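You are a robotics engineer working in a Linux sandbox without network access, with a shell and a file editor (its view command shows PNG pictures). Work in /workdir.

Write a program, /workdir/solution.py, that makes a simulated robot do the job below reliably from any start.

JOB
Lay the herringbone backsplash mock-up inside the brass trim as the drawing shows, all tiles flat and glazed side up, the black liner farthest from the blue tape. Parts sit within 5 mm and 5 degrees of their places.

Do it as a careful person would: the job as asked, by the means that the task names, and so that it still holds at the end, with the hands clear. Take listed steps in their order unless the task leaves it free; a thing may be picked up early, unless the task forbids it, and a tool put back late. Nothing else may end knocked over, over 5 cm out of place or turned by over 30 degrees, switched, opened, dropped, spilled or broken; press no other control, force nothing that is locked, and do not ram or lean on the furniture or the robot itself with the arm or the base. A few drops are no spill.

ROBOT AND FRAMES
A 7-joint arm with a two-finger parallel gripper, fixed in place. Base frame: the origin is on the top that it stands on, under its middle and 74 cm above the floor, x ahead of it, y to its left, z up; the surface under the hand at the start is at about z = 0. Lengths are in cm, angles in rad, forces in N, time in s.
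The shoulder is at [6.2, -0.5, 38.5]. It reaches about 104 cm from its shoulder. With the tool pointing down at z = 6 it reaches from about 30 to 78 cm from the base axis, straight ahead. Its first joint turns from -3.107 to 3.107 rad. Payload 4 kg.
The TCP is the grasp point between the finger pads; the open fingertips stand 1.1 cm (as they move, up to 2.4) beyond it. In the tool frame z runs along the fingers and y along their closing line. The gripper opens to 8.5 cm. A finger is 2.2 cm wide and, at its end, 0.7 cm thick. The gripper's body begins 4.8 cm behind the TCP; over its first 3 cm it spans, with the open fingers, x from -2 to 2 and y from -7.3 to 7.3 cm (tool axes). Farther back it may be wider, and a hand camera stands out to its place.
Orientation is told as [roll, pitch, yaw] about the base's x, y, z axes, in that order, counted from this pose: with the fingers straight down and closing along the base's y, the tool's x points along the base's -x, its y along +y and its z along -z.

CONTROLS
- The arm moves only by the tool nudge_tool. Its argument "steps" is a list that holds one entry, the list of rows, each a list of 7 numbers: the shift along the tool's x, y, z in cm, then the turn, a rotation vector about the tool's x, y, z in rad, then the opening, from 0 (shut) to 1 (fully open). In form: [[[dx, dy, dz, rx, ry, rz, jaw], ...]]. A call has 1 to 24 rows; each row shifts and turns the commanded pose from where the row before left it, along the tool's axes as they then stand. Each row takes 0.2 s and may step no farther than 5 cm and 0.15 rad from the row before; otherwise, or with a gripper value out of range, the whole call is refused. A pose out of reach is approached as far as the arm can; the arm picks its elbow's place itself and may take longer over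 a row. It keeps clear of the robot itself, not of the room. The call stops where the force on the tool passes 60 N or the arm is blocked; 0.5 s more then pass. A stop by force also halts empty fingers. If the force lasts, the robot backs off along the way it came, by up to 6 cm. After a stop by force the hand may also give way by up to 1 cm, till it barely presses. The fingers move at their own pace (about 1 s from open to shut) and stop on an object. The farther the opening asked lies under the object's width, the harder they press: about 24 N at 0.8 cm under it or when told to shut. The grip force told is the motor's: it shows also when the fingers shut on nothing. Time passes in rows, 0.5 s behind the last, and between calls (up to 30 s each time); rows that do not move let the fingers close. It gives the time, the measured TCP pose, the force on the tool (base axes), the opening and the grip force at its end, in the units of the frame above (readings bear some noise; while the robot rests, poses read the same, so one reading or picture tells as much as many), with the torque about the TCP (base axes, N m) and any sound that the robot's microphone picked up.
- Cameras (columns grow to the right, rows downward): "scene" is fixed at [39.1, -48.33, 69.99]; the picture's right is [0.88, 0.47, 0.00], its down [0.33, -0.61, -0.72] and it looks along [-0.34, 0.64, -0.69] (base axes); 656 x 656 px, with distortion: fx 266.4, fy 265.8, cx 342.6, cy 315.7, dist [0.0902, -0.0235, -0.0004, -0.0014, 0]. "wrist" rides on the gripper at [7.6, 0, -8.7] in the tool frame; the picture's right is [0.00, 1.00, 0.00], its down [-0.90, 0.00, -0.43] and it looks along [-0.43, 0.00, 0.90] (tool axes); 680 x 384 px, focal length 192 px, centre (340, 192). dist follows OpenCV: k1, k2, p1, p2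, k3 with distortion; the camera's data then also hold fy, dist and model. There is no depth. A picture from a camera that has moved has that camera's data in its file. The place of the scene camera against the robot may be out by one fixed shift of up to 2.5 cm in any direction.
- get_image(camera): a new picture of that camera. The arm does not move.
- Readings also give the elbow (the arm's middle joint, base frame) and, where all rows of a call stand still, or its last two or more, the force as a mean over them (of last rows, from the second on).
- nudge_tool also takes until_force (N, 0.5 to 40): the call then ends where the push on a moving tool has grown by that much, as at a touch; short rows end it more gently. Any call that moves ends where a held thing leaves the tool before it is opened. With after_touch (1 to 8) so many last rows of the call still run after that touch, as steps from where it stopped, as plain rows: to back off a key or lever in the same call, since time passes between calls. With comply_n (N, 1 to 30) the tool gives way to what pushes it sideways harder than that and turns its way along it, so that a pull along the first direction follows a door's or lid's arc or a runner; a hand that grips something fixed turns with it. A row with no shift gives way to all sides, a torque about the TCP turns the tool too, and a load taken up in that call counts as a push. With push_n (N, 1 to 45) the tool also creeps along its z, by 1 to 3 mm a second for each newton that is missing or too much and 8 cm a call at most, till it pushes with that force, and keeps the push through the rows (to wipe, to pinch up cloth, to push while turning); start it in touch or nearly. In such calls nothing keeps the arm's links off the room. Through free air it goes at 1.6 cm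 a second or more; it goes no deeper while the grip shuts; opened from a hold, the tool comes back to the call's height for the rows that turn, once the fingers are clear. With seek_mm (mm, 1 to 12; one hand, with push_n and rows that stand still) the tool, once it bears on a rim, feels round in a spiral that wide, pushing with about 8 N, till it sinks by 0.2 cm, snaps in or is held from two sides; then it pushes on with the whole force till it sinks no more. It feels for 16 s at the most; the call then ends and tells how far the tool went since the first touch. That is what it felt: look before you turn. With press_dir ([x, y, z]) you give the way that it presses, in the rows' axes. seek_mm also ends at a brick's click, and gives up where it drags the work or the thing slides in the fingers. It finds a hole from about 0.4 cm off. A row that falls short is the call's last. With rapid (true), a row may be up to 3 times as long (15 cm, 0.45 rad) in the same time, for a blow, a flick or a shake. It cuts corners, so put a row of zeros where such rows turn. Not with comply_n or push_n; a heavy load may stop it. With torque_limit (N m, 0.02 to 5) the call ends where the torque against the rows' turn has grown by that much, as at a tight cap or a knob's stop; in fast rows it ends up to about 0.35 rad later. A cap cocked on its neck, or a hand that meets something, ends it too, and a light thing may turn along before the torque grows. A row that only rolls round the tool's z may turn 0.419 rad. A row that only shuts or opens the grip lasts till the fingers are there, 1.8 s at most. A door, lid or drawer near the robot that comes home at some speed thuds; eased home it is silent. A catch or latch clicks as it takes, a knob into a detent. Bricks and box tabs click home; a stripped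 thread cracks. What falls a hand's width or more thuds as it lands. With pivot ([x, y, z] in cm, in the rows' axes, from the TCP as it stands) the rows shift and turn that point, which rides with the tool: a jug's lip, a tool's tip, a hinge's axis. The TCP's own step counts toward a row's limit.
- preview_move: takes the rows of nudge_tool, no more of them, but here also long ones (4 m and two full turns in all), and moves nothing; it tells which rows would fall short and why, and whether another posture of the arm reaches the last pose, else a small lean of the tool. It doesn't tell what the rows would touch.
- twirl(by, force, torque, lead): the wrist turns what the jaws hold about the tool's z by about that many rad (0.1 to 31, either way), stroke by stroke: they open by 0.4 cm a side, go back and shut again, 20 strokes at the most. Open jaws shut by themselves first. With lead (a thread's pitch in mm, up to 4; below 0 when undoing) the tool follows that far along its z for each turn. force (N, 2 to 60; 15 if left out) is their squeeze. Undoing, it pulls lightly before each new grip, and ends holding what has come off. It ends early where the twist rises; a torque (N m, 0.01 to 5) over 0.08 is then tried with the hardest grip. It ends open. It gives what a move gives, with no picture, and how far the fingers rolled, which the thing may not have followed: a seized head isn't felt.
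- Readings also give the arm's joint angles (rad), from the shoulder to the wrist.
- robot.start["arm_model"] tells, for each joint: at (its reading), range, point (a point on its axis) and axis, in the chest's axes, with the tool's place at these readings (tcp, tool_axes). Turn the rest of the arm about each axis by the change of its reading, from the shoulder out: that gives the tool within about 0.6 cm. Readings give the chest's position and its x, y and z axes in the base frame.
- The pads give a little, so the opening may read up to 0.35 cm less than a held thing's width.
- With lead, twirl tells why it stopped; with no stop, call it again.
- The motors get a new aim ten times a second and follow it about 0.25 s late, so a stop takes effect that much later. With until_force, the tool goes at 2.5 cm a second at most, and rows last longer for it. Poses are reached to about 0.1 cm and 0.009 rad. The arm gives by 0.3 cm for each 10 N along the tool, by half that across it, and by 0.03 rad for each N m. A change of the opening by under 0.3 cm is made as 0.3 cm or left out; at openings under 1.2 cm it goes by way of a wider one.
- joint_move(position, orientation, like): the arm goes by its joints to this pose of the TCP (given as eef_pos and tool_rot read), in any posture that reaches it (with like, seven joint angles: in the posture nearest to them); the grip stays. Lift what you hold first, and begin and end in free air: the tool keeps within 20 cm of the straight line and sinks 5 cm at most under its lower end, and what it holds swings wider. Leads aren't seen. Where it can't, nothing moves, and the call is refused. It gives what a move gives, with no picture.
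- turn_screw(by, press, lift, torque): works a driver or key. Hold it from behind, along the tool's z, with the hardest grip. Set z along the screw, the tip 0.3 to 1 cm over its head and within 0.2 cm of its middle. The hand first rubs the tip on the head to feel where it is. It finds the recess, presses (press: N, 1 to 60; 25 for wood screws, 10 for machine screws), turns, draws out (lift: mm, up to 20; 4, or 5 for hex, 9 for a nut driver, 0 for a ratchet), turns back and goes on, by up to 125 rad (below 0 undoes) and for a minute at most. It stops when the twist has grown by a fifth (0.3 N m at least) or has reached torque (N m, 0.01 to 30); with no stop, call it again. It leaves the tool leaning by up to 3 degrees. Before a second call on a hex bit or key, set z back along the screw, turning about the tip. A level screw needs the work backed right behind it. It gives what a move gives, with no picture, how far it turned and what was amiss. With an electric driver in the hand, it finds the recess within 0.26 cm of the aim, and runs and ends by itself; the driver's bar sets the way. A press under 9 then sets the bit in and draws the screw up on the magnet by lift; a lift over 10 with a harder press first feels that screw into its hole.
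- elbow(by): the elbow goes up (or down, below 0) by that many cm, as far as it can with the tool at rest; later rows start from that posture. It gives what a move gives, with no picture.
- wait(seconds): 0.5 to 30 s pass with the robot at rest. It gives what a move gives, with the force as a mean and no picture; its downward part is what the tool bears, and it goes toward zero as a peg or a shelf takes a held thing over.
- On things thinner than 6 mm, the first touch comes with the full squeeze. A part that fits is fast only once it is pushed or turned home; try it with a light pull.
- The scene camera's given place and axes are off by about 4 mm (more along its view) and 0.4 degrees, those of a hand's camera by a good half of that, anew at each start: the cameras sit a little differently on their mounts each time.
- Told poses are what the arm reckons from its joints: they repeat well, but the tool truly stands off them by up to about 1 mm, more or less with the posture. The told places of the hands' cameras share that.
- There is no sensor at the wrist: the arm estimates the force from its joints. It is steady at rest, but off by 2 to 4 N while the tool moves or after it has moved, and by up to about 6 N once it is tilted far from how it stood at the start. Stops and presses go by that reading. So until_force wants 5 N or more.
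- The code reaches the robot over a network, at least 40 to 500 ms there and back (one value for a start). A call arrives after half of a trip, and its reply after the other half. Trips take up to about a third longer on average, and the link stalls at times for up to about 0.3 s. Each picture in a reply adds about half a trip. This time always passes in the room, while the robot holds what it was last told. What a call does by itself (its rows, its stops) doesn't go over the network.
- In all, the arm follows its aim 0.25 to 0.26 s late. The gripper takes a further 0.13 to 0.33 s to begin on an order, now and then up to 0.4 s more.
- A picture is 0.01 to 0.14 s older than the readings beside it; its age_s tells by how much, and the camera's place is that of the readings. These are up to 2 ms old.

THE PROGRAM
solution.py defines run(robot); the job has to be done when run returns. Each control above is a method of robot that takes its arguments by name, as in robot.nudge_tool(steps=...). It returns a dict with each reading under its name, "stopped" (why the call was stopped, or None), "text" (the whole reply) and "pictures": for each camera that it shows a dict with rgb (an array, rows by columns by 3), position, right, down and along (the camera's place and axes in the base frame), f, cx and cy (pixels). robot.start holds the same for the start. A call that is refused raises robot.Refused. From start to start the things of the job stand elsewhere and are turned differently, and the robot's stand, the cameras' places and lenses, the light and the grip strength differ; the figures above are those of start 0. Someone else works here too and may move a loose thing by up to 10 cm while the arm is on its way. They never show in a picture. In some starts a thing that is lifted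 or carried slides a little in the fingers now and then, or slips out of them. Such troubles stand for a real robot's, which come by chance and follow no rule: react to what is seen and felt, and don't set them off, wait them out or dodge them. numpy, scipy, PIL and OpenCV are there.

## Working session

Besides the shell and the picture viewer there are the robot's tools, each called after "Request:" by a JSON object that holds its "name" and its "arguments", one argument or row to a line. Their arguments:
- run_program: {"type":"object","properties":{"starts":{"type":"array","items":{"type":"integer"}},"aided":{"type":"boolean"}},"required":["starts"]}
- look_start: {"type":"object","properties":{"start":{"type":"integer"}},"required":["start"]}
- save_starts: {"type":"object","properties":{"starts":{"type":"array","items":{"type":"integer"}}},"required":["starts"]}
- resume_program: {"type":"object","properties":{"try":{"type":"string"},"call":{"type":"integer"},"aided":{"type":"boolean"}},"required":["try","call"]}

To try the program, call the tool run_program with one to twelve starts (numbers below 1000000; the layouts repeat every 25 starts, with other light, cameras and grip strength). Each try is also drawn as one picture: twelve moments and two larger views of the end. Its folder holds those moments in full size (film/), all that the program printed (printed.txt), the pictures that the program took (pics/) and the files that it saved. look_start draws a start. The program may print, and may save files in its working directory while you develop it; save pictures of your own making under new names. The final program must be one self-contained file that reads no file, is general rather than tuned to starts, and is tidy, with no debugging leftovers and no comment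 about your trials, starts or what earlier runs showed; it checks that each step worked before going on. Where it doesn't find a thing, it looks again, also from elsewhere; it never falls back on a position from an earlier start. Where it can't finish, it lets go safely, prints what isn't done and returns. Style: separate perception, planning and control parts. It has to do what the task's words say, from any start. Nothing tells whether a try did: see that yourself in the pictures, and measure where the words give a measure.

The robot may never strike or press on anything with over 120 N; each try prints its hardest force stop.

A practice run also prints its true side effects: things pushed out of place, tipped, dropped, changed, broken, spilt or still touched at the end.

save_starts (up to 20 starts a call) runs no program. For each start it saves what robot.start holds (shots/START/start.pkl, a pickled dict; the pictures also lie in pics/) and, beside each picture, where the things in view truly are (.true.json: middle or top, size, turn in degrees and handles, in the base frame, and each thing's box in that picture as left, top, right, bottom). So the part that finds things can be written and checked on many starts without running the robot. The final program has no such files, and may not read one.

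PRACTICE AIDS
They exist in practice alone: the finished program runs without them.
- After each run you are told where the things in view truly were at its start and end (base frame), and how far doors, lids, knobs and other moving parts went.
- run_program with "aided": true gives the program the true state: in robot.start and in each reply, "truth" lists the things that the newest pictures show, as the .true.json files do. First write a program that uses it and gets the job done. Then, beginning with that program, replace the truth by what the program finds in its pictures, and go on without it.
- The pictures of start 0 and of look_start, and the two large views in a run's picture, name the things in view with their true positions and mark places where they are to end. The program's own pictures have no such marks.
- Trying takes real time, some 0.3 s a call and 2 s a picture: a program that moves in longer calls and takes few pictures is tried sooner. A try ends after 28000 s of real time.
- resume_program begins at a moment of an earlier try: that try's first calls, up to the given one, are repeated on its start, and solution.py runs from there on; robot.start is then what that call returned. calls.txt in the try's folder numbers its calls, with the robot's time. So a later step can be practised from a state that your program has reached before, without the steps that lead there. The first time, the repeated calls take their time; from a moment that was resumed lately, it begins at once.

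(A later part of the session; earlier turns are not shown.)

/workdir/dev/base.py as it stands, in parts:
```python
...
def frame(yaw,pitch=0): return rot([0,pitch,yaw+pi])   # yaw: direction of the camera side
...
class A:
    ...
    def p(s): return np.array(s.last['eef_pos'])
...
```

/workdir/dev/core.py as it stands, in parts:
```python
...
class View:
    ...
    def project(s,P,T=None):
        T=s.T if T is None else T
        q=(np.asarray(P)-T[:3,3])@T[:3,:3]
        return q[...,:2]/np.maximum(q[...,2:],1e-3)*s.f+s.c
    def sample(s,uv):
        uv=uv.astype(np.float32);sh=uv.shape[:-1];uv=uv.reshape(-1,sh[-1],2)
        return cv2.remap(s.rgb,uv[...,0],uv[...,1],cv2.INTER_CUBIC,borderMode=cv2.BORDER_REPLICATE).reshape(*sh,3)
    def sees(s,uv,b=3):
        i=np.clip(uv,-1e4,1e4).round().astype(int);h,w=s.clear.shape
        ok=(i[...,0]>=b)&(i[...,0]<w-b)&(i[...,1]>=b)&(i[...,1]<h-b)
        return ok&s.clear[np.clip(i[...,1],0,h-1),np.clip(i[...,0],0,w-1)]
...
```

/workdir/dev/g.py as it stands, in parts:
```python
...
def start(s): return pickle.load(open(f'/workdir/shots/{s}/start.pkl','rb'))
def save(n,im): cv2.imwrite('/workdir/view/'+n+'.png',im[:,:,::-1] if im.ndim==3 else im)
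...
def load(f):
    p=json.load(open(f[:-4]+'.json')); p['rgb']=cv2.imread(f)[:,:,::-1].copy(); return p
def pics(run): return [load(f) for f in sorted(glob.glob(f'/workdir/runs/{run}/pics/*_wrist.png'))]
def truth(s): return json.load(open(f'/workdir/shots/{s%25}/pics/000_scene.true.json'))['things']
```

View /workdir/start0/pics/000_scene.png

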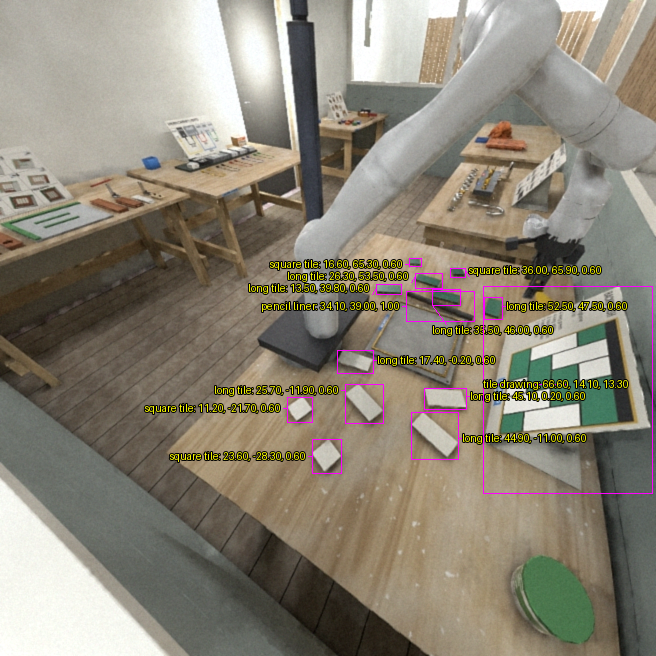

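```bash
cd /workdir && cat dev/mont.py dev/tr.py; ls runs/009_start101 runs/009_start101/pics; python3 -c "
import json
d=json.load(open('shots/0/pics/000_scene.true.json'))
print(d.keys())
for t in d['things']: print(t)
"
```

```text
import pickle,json,numpy as np,cv2
ims=[]
for s in range(25):
    d=pickle.load(open(f'shots/{s}/start.pkl','rb'))
    im=d['pictures']['scene']['rgb'].copy()
    cv2.putText(im,str(s),(10,40),0,1.3,(255,0,0),3)
    ims.append(im)
    print(s,d['eef_pos'],d['tool_rot'],d['pictures']['scene']['position'],d['pictures']['scene']['f'],d['pictures']['wrist']['f'],d['pictures']['wrist']['rgb'].shape,d['pictures']['scene']['rgb'].shape, d['chest position'], d['joint angles'])
for k in range(0,25,6):
    x=ims[k:k+6]
    while len(x)<6:x.append(x[0]*0)
    cv2.imwrite(f'view/m{k}.png',np.vstack([np.hstack(x[:3]),np.hstack(x[3:])])[:,:,::-1])
import json,numpy as np,cv2
ims=[]
for s in range(25):
    T=json.load(open(f'shots/{s}/pics/000_scene.true.json'))['things']
    im=np.full((360,360,3),255,np.uint8)
    f=lambda p:(int(180-p[1]*2),int(250-p[0]*2))
    cv2.circle(im,f((0,0)),4,(0,0,0),-1);cv2.circle(im,f((6,0)),12,(0,0,0),1)
    for r in (30,78): cv2.circle(im,f((0,0)),r*2,(200,200,200),1)
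    rs=[]
    for i,t in enumerate(T):
        c=np.array(t['centre'][:2]);a=np.radians(t['yaw']);u=np.array([np.cos(a),np.sin(a)]);v=np.array([-u[1],u[0]])
        P=[c+u*t['size'][0]/2*x+v*t['size'][1]/2*y for x,y in((1,1),(1,-1),(-1,-1),(-1,1))]
        cv2.polylines(im,[np.array([f(p) for p in P])],True,(0,128,0) if i in(0,1,2,3,8,9) else (0,0,200),1)
        if 'drawing' not in t['name']: rs.append(np.hypot(*(c-[6,0])))
    cv2.putText(im,str(s),(10,30),0,1,(255,0,0),2);ims.append(im)
    print(s,len(T),set((t['name'],tuple(t['size']),t['tilt'],t['centre'][2]) for t in T if t['name'] not in('long tile','square tile') or t['tilt'] or t['centre'][2]!=0.6),'r %.1f %.1f'%(min(rs),max(rs)),T[-1]['centre'],T[-1]['yaw'])
cv2.imwrite('view/lay.png',np.vstack([np.hstack(ims[i*5:i*5+5]) for i in range(5)]))
runs/009_start101:
calls.txt
film
film.png
pics
printed.txt
solution.py

runs/009_start101/pics:
000_scene.json
000_scene.png
000_wrist.json
000_wrist.png
004_wrist.json
004_wrist.png
006_wrist.json
006_wrist.png
009_wrist.json
009_wrist.png
011_wrist.json
011_wrist.png
014_wrist.json
014_wrist.png
016_wrist.json
016_wrist.png
dict_keys(['time_s', 'things'])
{'name': 'long tile', 'centre': [13.5, 39.8, 0.6], 'size': [10.3, 5.1, 1.2], 'yaw': 23.0, 'tilt': 0, 'foot_top_z': [0.0, 1.2], 'box': [376, 284, 401, 294]}
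{'name': 'long tile', 'centre': [26.3, 53.5, 0.6], 'size': [10.3, 5.1, 1.2], 'yaw': -2.0, 'tilt': 0, 'foot_top_z': [0.0, 1.2], 'box': [415, 273, 442, 288]}
{'name': 'long tile', 'centre': [35.5, 46.0, 0.6], 'size': [10.3, 5.1, 1.2], 'yaw': 3.0, 'tilt': 0, 'foot_top_z': [0.0, 1.2], 'box': [432, 289, 460, 305]}
{'name': 'long tile', 'centre': [52.5, 47.5, 0.6], 'size': [10.3, 5.1, 1.2], 'yaw': -92.0, 'tilt': 0, 'foot_top_z': [0.0, 1.2], 'box': [484, 297, 502, 319]}
{'name': 'long tile', 'centre': [17.4, -0.2, 0.6], 'size': [10.3, 5.1, 1.2], 'yaw': 5.0, 'tilt': 0, 'foot_top_z': [0.0, 1.2], 'box': [337, 350, 373, 373]}
{'name': 'long tile', 'centre': [25.7, -11.9, 0.6], 'size': [10.3, 5.1, 1.2], 'yaw': -24.0, 'tilt': 0, 'foot_top_z': [0.0, 1.2], 'box': [345, 384, 383, 423]}
{'name': 'long tile', 'centre': [45.1, 0.2, 0.6], 'size': [10.3, 5.1, 1.2], 'yaw': -155.0, 'tilt': 0, 'foot_top_z': [0.0, 1.2], 'box': [424, 388, 466, 409]}
{'name': 'long tile', 'centre': [44.9, -11.0, 0.6], 'size': [10.3, 5.1, 1.2], 'yaw': -20.0, 'tilt': 0, 'foot_top_z': [0.0, 1.2], 'box': [411, 412, 458, 459]}
{'name': 'square tile', 'centre': [36.0, 65.9, 0.6], 'size': [5.1, 5.1, 1.2], 'yaw': 114.0, 'tilt': 0, 'foot_top_z': [0.0, 1.2], 'box': [450, 268, 465, 277]}
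{'name': 'square tile', 'centre': [16.6, 65.3, 0.6], 'size': [5.1, 5.1, 1.2], 'yaw': 22.0, 'tilt': 0, 'foot_top_z': [0.0, 1.2], 'box': [409, 258, 421, 266]}
{'name': 'square tile', 'centre': [11.2, -21.7, 0.6], 'size': [5.1, 5.1, 1.2], 'yaw': 67.0, 'tilt': 0, 'foot_top_z': [0.0, 1.2], 'box': [287, 397, 312, 422]}
{'name': 'square tile', 'centre': [23.6, -28.3, 0.6], 'size': [5.1, 5.1, 1.2], 'yaw': 157.0, 'tilt': 0, 'foot_top_z': [0.0, 1.2], 'box': [312, 439, 341, 473]}
{'name': 'pencil liner', 'centre': [34.1, 39.0, 1.0], 'size': [25.9, 1.6, 2.0], 'yaw': -7.0, 'tilt': 0, 'foot_top_z': [0.0, 2.0], 'box': [406, 291, 474, 321]}
{'name': 'tile drawing', 'centre': [66.6, 14.1, 13.3], 'size': [42.0, 19.3, 26.5], 'yaw': -92.0, 'tilt': 0, 'foot_top_z': [0.0, 26.5], 'box': [483, 286, 652, 493]}
```

```bash
cd /workdir/dev && python3 -c "
from g import *
P=pics('009_start101')[1:]
save('a',np.vstack([np.hstack([p['rgb'] for p in P[i:i+2]]) for i in (0,2,4)]))
"; cat ../runs/009_start101/calls.txt | head -30
```

```text
1 1.3 s nudge_tool
2 9.7 s joint_move
3 10.1 s get_image
4 12.6 s joint_move
5 13.0 s get_image
6 16.9 s joint_move
7 17.3 s get_image
8 19.9 s joint_move
9 20.4 s get_image
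10 24.4 s joint_move
11 24.8 s get_image
12 27.3 s joint_move
13 27.7 s get_image
```

View /workdir/view/a.png

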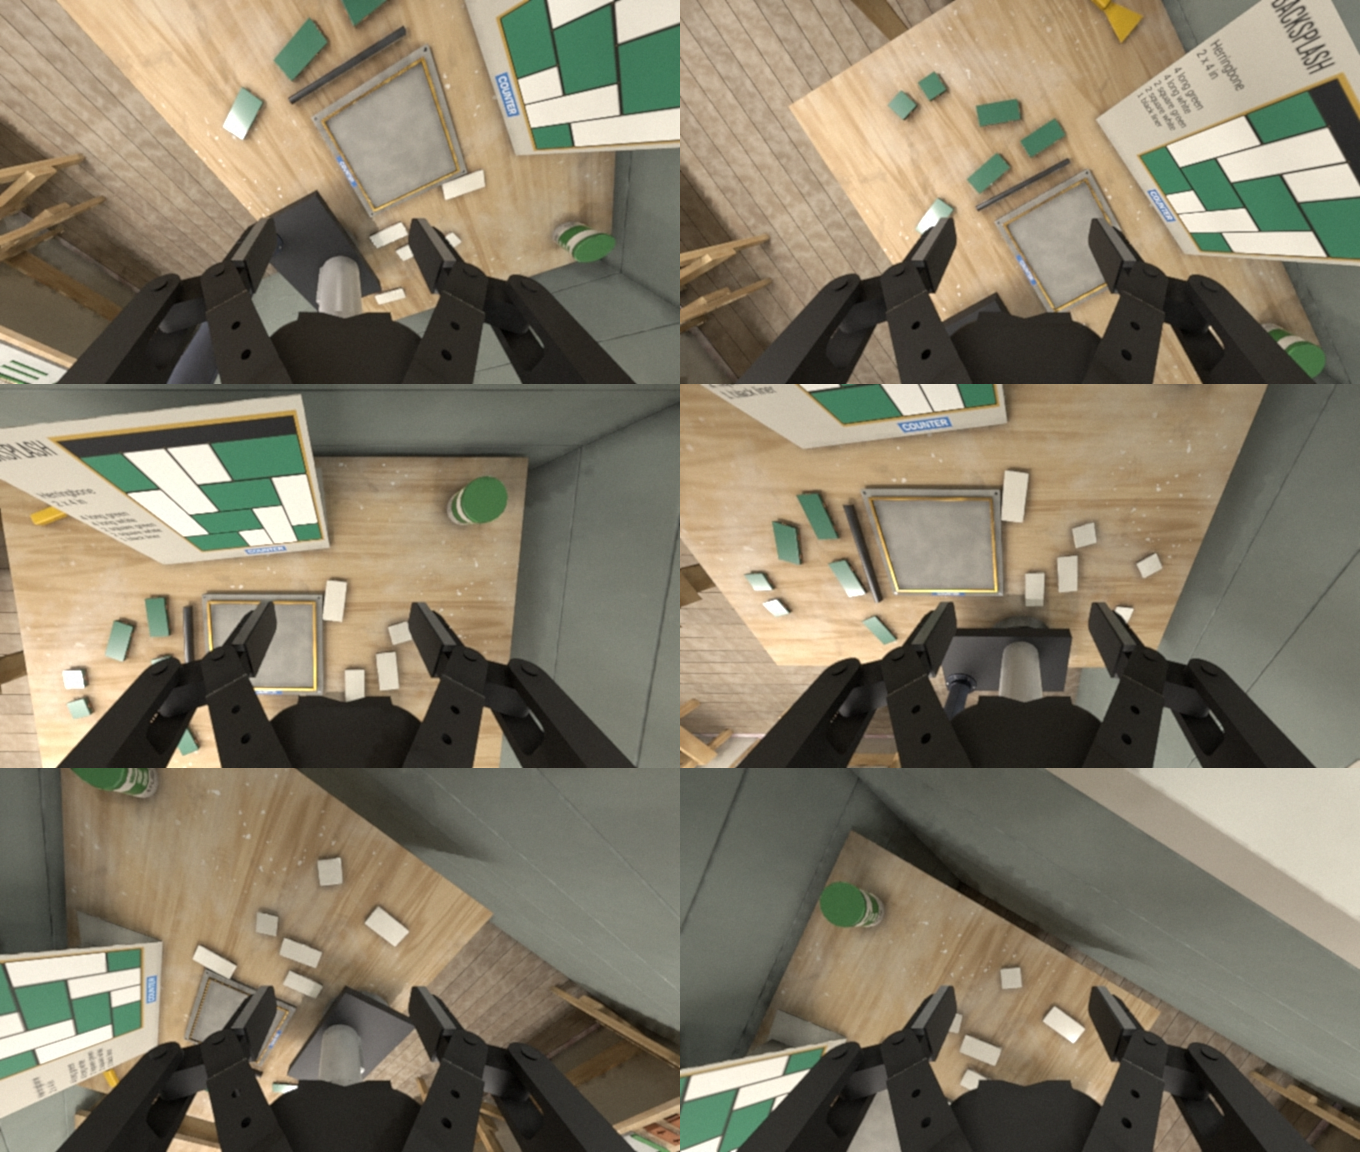

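```bash
cd /workdir/dev && python3 -c "
from g import *
for s in range(25):
    o=[]
    for t in truth(s):
        if 'drawing' in t['name']: continue
        c=np.array(t['centre'][:2])-[6,0];r=np.hypot(*c);az=np.degrees(np.arctan2(c[1],c[0]))
        rel=(t['yaw']-az+90)%180-90
        if r<25 or r>70: o.append('%s(%.0f,%.0f)r%.0f/%.0f'%(t['name'][0],*t['centre'][:2],r,rel))
    print(s,len(truth(s)),' '.join(o))
"
```

```text
0 14 l(17,-0)r11/6 l(26,-12)r23/7 s(36,66)r72/48 s(11,-22)r22/-36
1 13 l(20,-4)r15/16 l(25,-12)r23/40 s(14,71)r71/21 s(22,71)r73/-75
2 14 l(4,-23)r23/49
3 14 l(35,73)r78/-77 l(46,60)r72/0 l(21,-2)r15/-14 l(13,-22)r23/44
4 13 
5 13 l(28,10)r24/-60 l(-6,-21)r24/-83
6 13 l(76,17)r72/-52 l(10,-19)r20/29 s(68,40)r74/-66
7 14 l(20,-10)r17/11 l(4,-22)r22/-38
8 15 l(12,-20)r21/-80 f(67,47)r77/72
9 13 l(27,-9)r23/22 l(11,-19)r20/57
10 13 l(30,-3)r25/-43 s(15,14)r17/58
11 15 l(28,10)r24/-73 f(77,-18)r73/79
12 14 
13 14 l(77,26)r75/-69 l(15,-18)r20/-9
14 13 l(22,70)r72/-78 l(18,-16)r20/49 s(5,-15)r15/-23 s(21,-8)r17/61
15 14 l(12,24)r25/-60
16 14 l(19,16)r21/9 f(80,-14)r76/76
17 14 p(28,-10)r24/-30
18 13 l(-2,-20)r22/44 p(31,2)r25/-50
19 13 l(17,-19)r22/7 s(79,21)r76/-43
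20 14 
21 15 f(80,-14)r76/76
22 14 p(22,18)r24/-33
23 14 l(10,25)r25/51 l(16,-20)r22/79
24 13 l(50,57)r72/11 l(16,-10)r14/49
```

View /workdir/view/lay.png

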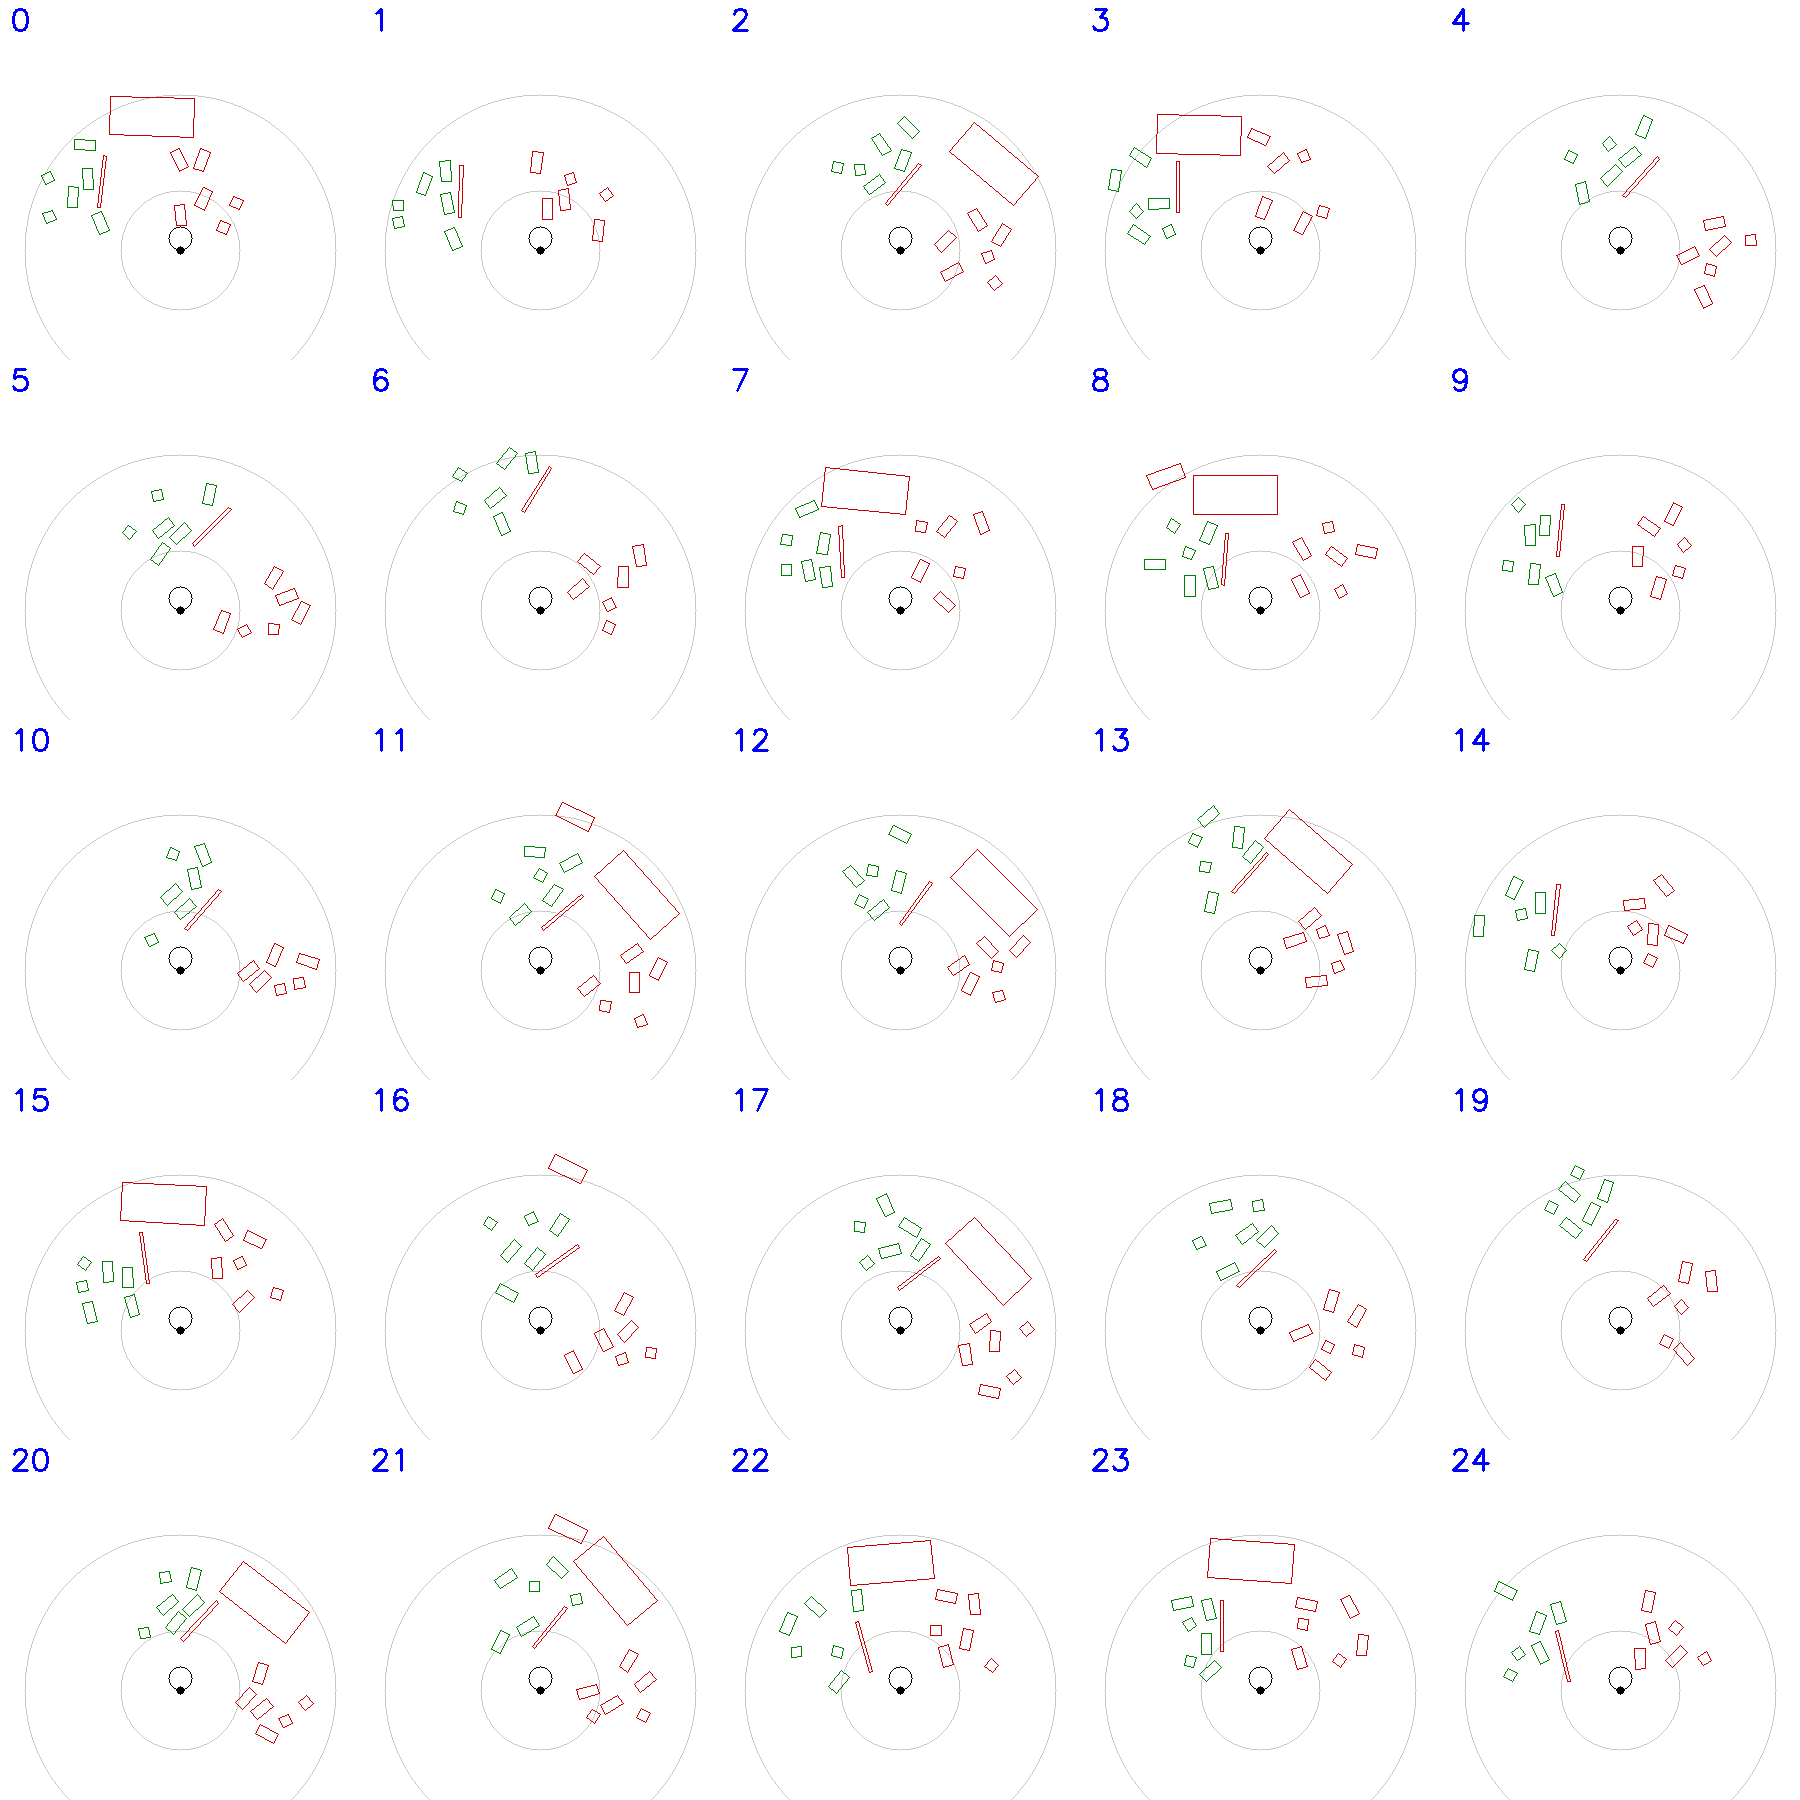

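```bash
cd /workdir/dev && cat > mos.py <<'E'
from g import *; from core import *
import warnings; warnings.simplefilter('ignore')
S=[101,102,103,105,106,110,113,114,117,119,122,124]
def mosaic(s,z=1.2,res=.4):
    V=[View(p,8.5) for p in pics(f'009_start{s}')[1:]]
    X,Y=np.meshgrid(np.arange(95,-40,-res),np.arange(85,-85,-res),indexing='ij');P=np.stack([X,Y,X*0+z],-1)
    L=[]
    for v in V:
        uv=v.project(P);d=P-v.T[:3,3];ok=v.sees(uv)&(-d[...,2]/np.linalg.norm(d,axis=2)>.5)
        im=v.sample(uv);im[~ok]=np.nan;L.append(im)
    L=np.array(L)
    return L
if __name__=='__main__':
    ims=[]
    for s in S:
        L=mosaic(s);ims.append(np.nan_to_num(np.nanmedian(L,0)).clip(0,255).astype(np.uint8))
    save('a',np.vstack([np.hstack(ims[i:i+4]) for i in (0,4,8)]))
E
python3 mos.py
```

```text
(no output)
```

View /workdir/view/a.png

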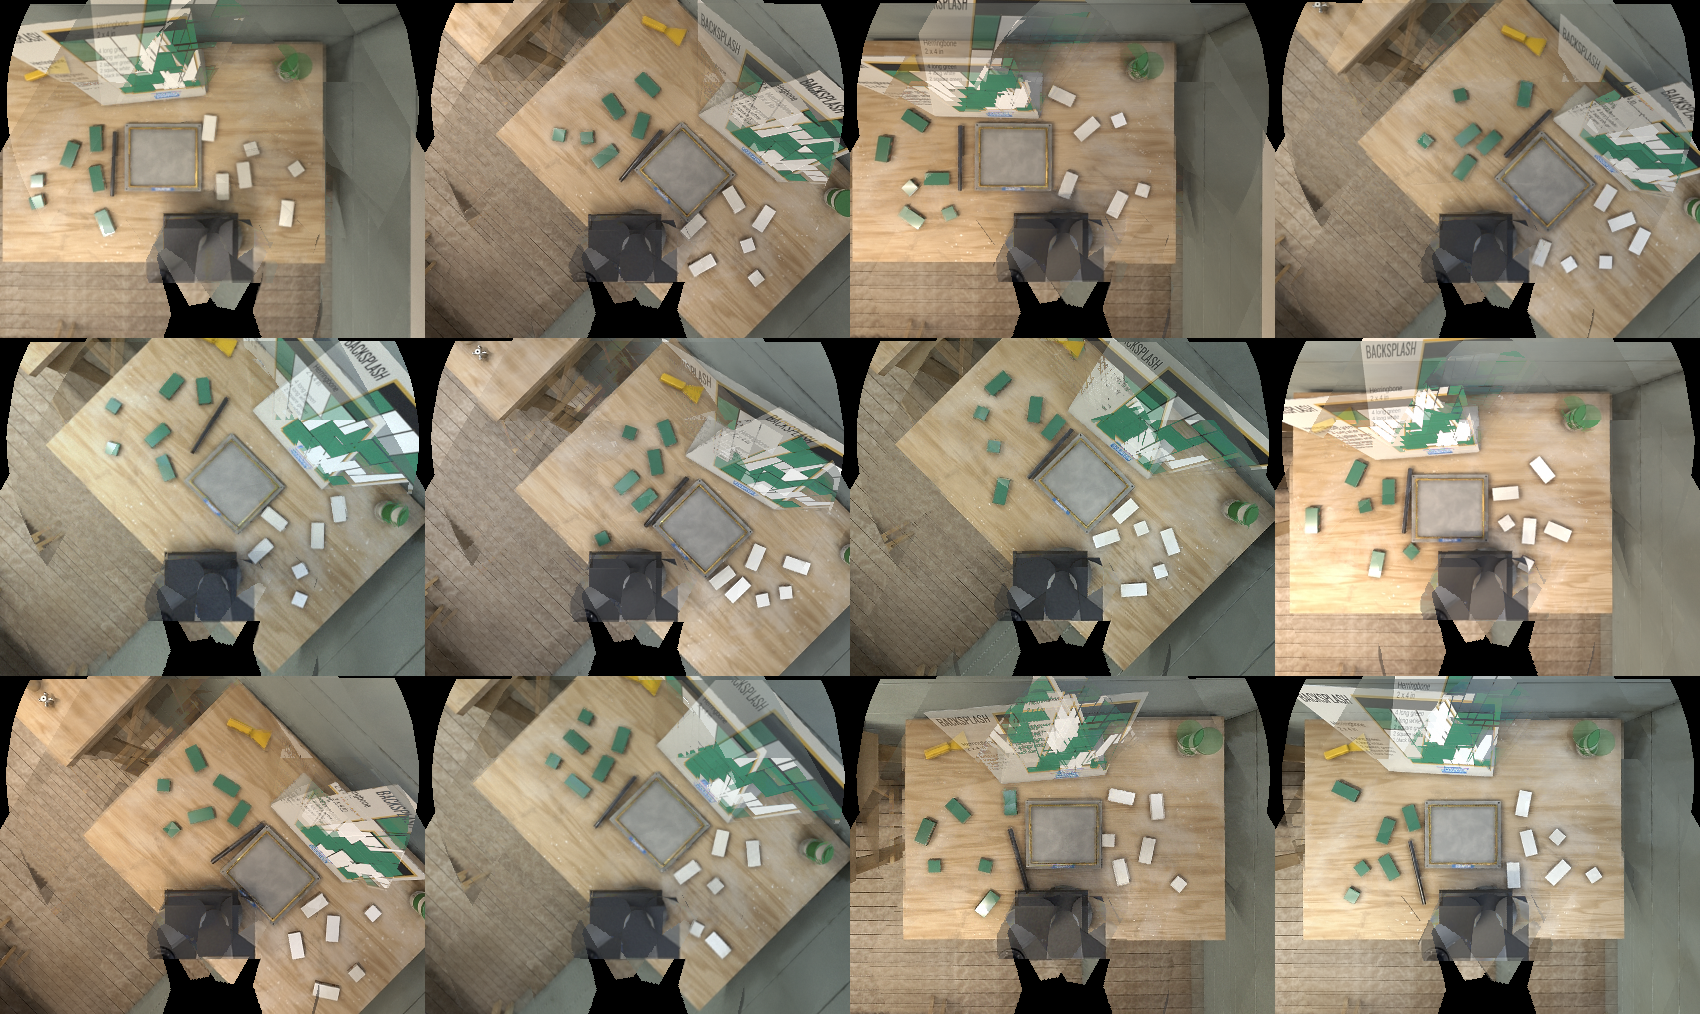

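```bash
mkdir -p /workdir/src && cd /workdir/src && cat > a_head.py <<'E'
"""Lays the herringbone mock-up shown on the easel inside the brass trim.

Perception finds the board, the drawing and the loose parts in wrist pictures. Planning
chooses the laying order, the grips and the paths. Control moves the arm and checks each step.
Lengths are in cm, angles in rad; poses are 4 x 4 matrices in the base frame.
"""
import itertools
from dataclasses import dataclass

import cv2
import numpy as np
from scipy.optimize import least_squares
from scipy.spatial.transform import Rotation

# Parts: length, width, height. A part's pose sits in the middle of its top, x along its length.
SIZES = {"long": (10.3, 5.1, 1.2), "square": (5.1, 5.1, 1.2), "liner": (25.9, 1.6, 2.0)}
STOCK = {("long", "green"): 4, ("long", "white"): 4, ("square", "green"): 2,
         ("square", "white"): 2, ("liner", "black"): 1}
BEVEL = 0.06

# Board: its pose sits in the middle of its top, x to the right and y away from the blue tape.
BOARD_HALF = np.array([15.25, 13.5])
BOARD_TOP = 1.28
FIELD_HALF = np.array([13.05, 11.3])
TRIM_WIDTH = 0.6
TRIM_HEIGHT = 0.6
COLUMNS, ROWS = 5, 4

# Robot.
SHOULDER = np.array([6.0, 0.0, 38.5])
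UPPER_ARM, FOREARM, HAND = 42.08, 31.43, 30.95
FULL_OPENING = 8.5
STAND = [((-9.0, -12.7, 7.0), (12.5, 22.0, 10.0)),
         ((-10.0, -10.0, 0.0), (11.0, 10.0, 7.0)),
         ((1.0, -5.0, 10.0), (11.0, 5.0, 44.0)),
         ((-9.0, 14.0, 10.0), (-3.0, 20.0, 90.0))]


# ----------------------------------------------------------------------------- geometry

def wrap(angle, period=2 * np.pi):
    return (angle + period / 2) % period - period / 2


def pose(position=(0, 0, 0), yaw=0.0, pitch=0.0, roll=0.0):
    T = np.eye(4)
    T[:3, :3] = Rotation.from_euler("xyz", [roll, pitch, yaw]).as_matrix()
    T[:3, 3] = position
    return T


def motion(vector):
    """The pose for a shift and a rotation vector."""
    T = pose(vector[:3])
    T[:3, :3] = Rotation.from_rotvec(vector[3:]).as_matrix()
    return T


def vector_of(T):
    return np.r_[T[:3, 3], Rotation.from_matrix(T[:3, :3]).as_rotvec()]


def between(A, B):
    """B as seen from A."""
    return np.linalg.inv(A) @ B


def apply(T, points):
    return np.asarray(points, float) @ T[:3, :3].T + T[:3, 3]


def local(T, points):
    return (np.asarray(points, float) - T[:3, 3]) @ T[:3, :3]


def raised(T, height):
    return pose((0, 0, height)) @ T


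def yaw_of(T):
    return np.arctan2(T[1, 0], T[0, 0])


def polar(point):
    """Radius and azimuth about the arm's first joint."""
    x, y = point[:2] - SHOULDER[:2]
    return np.hypot(x, y), np.arctan2(y, x)


def around(radius, azimuth, z):
    return np.r_[SHOULDER[:2] + radius * np.array([np.cos(azimuth), np.sin(azimuth)]), z]


def box_points(low, high, step):
    axes = [np.linspace(a, b, int(np.ceil((b - a) / step)) + 1) for a, b in zip(low, high)]
    return np.stack(np.meshgrid(*axes), -1).reshape(-1, 3)


def box_distance(points, low, high):
    """Distance of points from a box, below zero inside it."""
    out = np.maximum(np.subtract(low, points), np.subtract(points, high))
    return np.linalg.norm(np.maximum(out, 0), axis=-1) + np.minimum(out.max(-1), 0)
E
cd ../dev && cat > chk.py <<'E'
from g import *; from core import *
import sys; sys.path.insert(0,'../src'); from a_head import *
out=[]
for s,k in ((101,1),(114,4),(114,5),(110,1)):
    p=pics(f'009_start{s}')[k]; v=View(p,8.5); im=p['rgb'].copy()
    cs,_=cv2.findContours((~v.clear).astype(np.uint8),cv2.RETR_LIST,cv2.CHAIN_APPROX_SIMPLE); cv2.drawContours(im,cs,-1,(255,0,0),1)
    for lo,hi in STAND:
        P=box_points(lo,hi,3);P=P[local(v.T,P)[:,2]>3]
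        if len(P): cv2.polylines(im,[cv2.convexHull(v.project(P).astype(np.int32))],True,(0,255,255),1)
    out.append(im)
save('a',np.vstack([np.hstack(out[:2]),np.hstack(out[2:])]))
E
python3 chk.py
```

```text
(no output)
```

View /workdir/view/a.png

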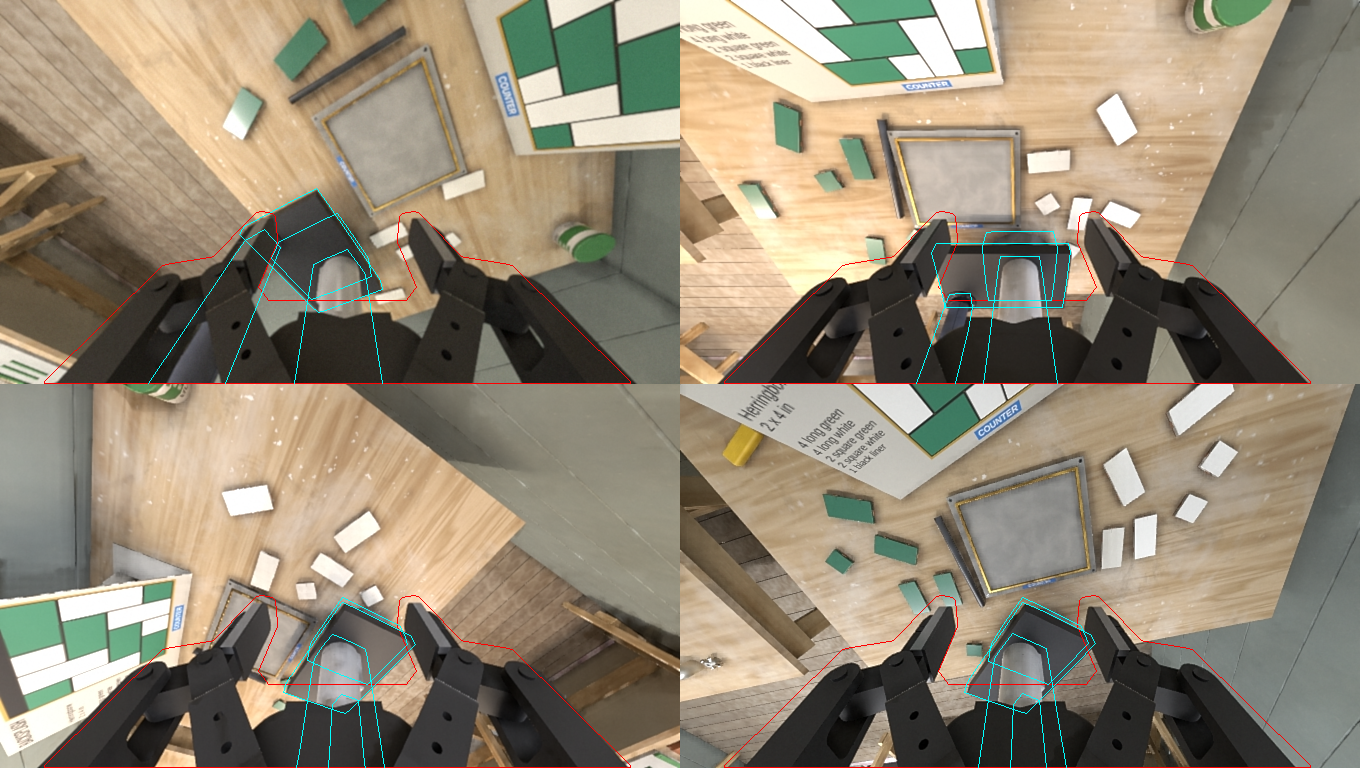

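```bash
cd /workdir/dev && cat > chk.py <<'E'
from g import *; from core import View
import sys; sys.path.insert(0,'../src'); from a_head import *
M=motion(np.load('mount0.npy')[10:16])
def tip(o): return np.interp(o,[0,1.7,3.5,5.1,6.4,8.5],[2.4,2.4,2.3,2.07,1.8,1.1])
def hand(o):
    t,y=tip(o),o/2
    def slab(x,y0,y1,z): return [(a*x,b,z) for a in (-1,1) for b in (y0,y1)]
    side=[slab(1.1,y,y+.7,t)+slab(1.1,y,y+1.3,t-3.8),
          slab(1.4,y,y+1.5,t-3.8)+slab(1.9,y-.3,y+1.5,t-4.6)+slab(1.4,y,y+3,t-5.2),
          slab(1.9,y-.3,y+3,t-5.2)+slab(1.9,.6,5.5,-8.5)]
    return [np.array(p)*(1,s,1) for p in side for s in (-1,1)]+[np.array(slab(2,-2,2,-6.8)+slab(3.7,-4,4,-8.3))]
L=pickle.load(open('../runs/007_start0/log.pkl','rb'))+pickle.load(open('../runs/004_start0/log.pkl','rb'))
print([(n,l['opening']) for n,p,l in L])
CAM=np.eye(4);CAM[:3,:3]=Rotation.from_matrix(np.array([[0,1,0],[-.902,0,-.4315],[-.4315,0,.902]]).T).as_matrix();CAM[:3,3]=7.6,0,-8.78
out=[]
for o in (8.5,6.6,5.1,0):
    n,p,l=min(L,key=lambda x:abs(x[2]['opening']-o)); o=l['opening']
    v=View(p,o);v.T=CAM@M;im=cv2.resize(np.clip(255*(p['rgb']/255.)**.6,0,255).astype(np.uint8),None,fx=2,fy=2)
    for P in hand(o): cv2.polylines(im,[cv2.convexHull((v.project(P)*2+.5).round().astype(np.int32))],True,(255,0,0),1)
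    out.append(im[330:,280:1080])
save('a',np.vstack([np.hstack(out[:2]),np.hstack(out[2:])]))
E
python3 chk.py
```

```text
[('v0', 8.52), ('v1', 8.52), ('v2', 8.52), ('v3', 8.52), ('v4', 8.52), ('v5', 8.52), ('j1.00', 8.52), ('j0.75', 6.43), ('j0.60', 5.09), ('j0.20', 1.68), ('j0.00', 0.0), ('above0', 6.65), ('down0', 6.65), ('grip0', 5.16), ('lift0', 5.16), ('carry0', 5.16), ('hover00', 5.16), ('hover01', 5.16), ('hover02', 5.16), ('hover03', 5.16), ('in0', 5.16), ('rel0', 6.0), ('up0', 6.0), ('above1', 6.67), ('down1', 6.67), ('grip1', 5.16), ('lift1', 5.16), ('carry1', 5.16), ('hover10', 5.16), ('hover11', 5.16), ('hover12', 5.16), ('hover13', 5.16), ('in1', 5.16), ('rel1', 6.0), ('up1', 6.0), ('above2', 6.67), ('down2', 6.67), ('grip2', 5.11), ('lift2', 5.11), ('carry2', 5.11), ('hover20', 5.11), ('hover21', 5.11), ('hover22', 5.11), ('hover23', 5.11), ('in2', 5.11), ('rel2', 6.0), ('up2', 6.0), ('a', 8.52), ('b', 8.52), ('draw', 8.52), ('c', 8.52), ('d', 8.52), ('e', 8.52), ('f', 0.0), ('t', 0.0), ('t', 0.0), ('t', 0.0), ('t', 0.0)]
```

View /workdir/view/a.png

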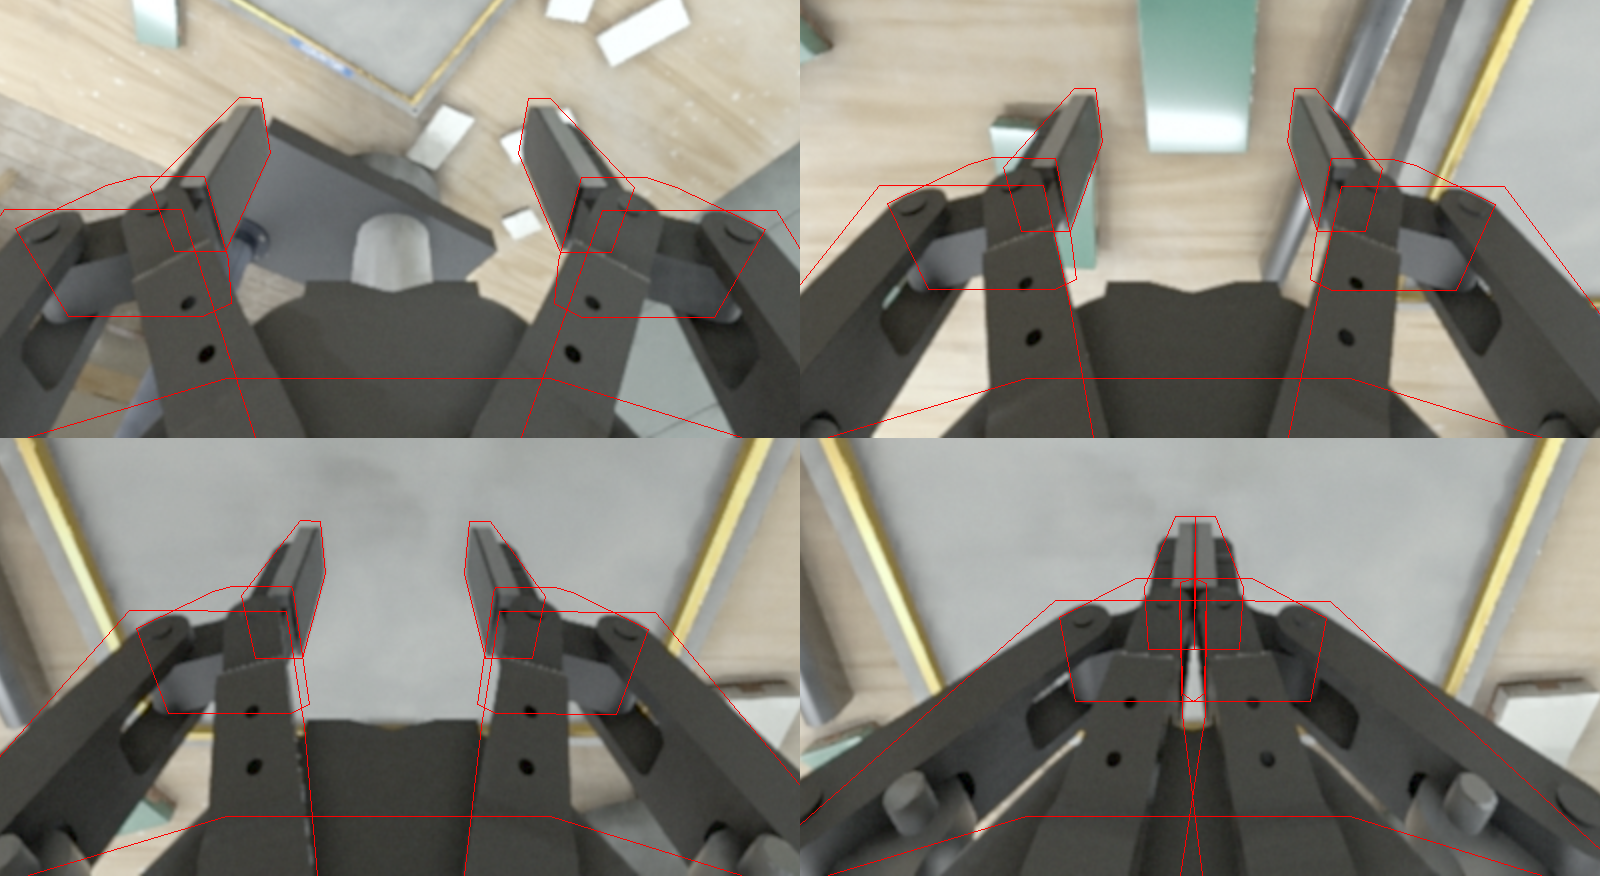

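```bash
cd /workdir/dev && python3 -c "
from g import *;import sys; sys.path.insert(0,'../src'); from a_head import *
L=[]
for s in list(range(28))+[50,51,52]:
    d=start(s);p=d['pictures']['wrist']
    T=pose(d['eef_pos'],*d['tool_rot'][::-1])@np.diag([-1,1,-1,1.])
    C=pose(p['position']);C[:3,:3]=np.array([p['right'],p['down'],p['along']]).T
    M=between(T,C);L.append(np.r_[M[:3,3],M[:3,2],M[:3,0]])
L=np.array(L);print(L.mean(0).round(4),L.std(0).round(4),np.abs(L-L.mean(0)).max(0).round(4)); print(p.keys(), p['right'],p['position']); print(d['arm_model'])
"
```

```text
[ 7.5858e+00 -5.3000e-03 -8.7967e+00 -4.3030e-01 -1.0000e-04  9.0270e-01
 -3.0000e-04  1.0000e+00 -0.0000e+00] [0.0737 0.0581 0.0268 0.0007 0.0009 0.0003 0.0009 0.     0.0011] [0.1542 0.1153 0.0621 0.0016 0.0026 0.0007 0.0025 0.     0.0027]
dict_keys(['position', 'right', 'down', 'along', 'f', 'cx', 'cy', 'age_s', 'rgb']) [-4.e-04  1.e+00 -5.e-04] [ 43.21 -15.57  42.31]
{'at': [0.1946, 0.54088, 0.85242, 1.53205, -0.4194, 1.25995, -2.42531], 'range': [[-3.05433, 3.05433], [-2.19911, 2.19911], [-3.05433, 3.05433], [0.03491, 2.53073], [-3.05433, 3.05433], [-2.04204, 2.04204], [-3.05433, 3.05433]], 'point': [[6.0, 0.0, -12.83], [6.1, -0.53, 0.0], [16.85, 0.94, 18.04], [27.8, 3.53, 35.83], [43.09, -9.01, 29.22], [50.71, -15.62, 25.98], [50.74, -15.61, 9.24]], 'axis': [[0.0, 0.0, 1.0], [-0.1935, 0.9811, 0.0], [-0.5051, -0.0996, -0.8573], [0.5059, 0.7706, -0.3876], [-0.7183, 0.6252, 0.3054], [0.6566, 0.7542, 0.0001], [-0.0005, 0.0003, 1.0]], 'slides': [False, False, False, False, False, False, False], 'tcp': [50.74, -15.61, -4.97], 'tool_axes': [[-1.0, 0.0, -0.0005], [0.0, 1.0, -0.0003], [0.0005, -0.0003, -1.0]]}
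```

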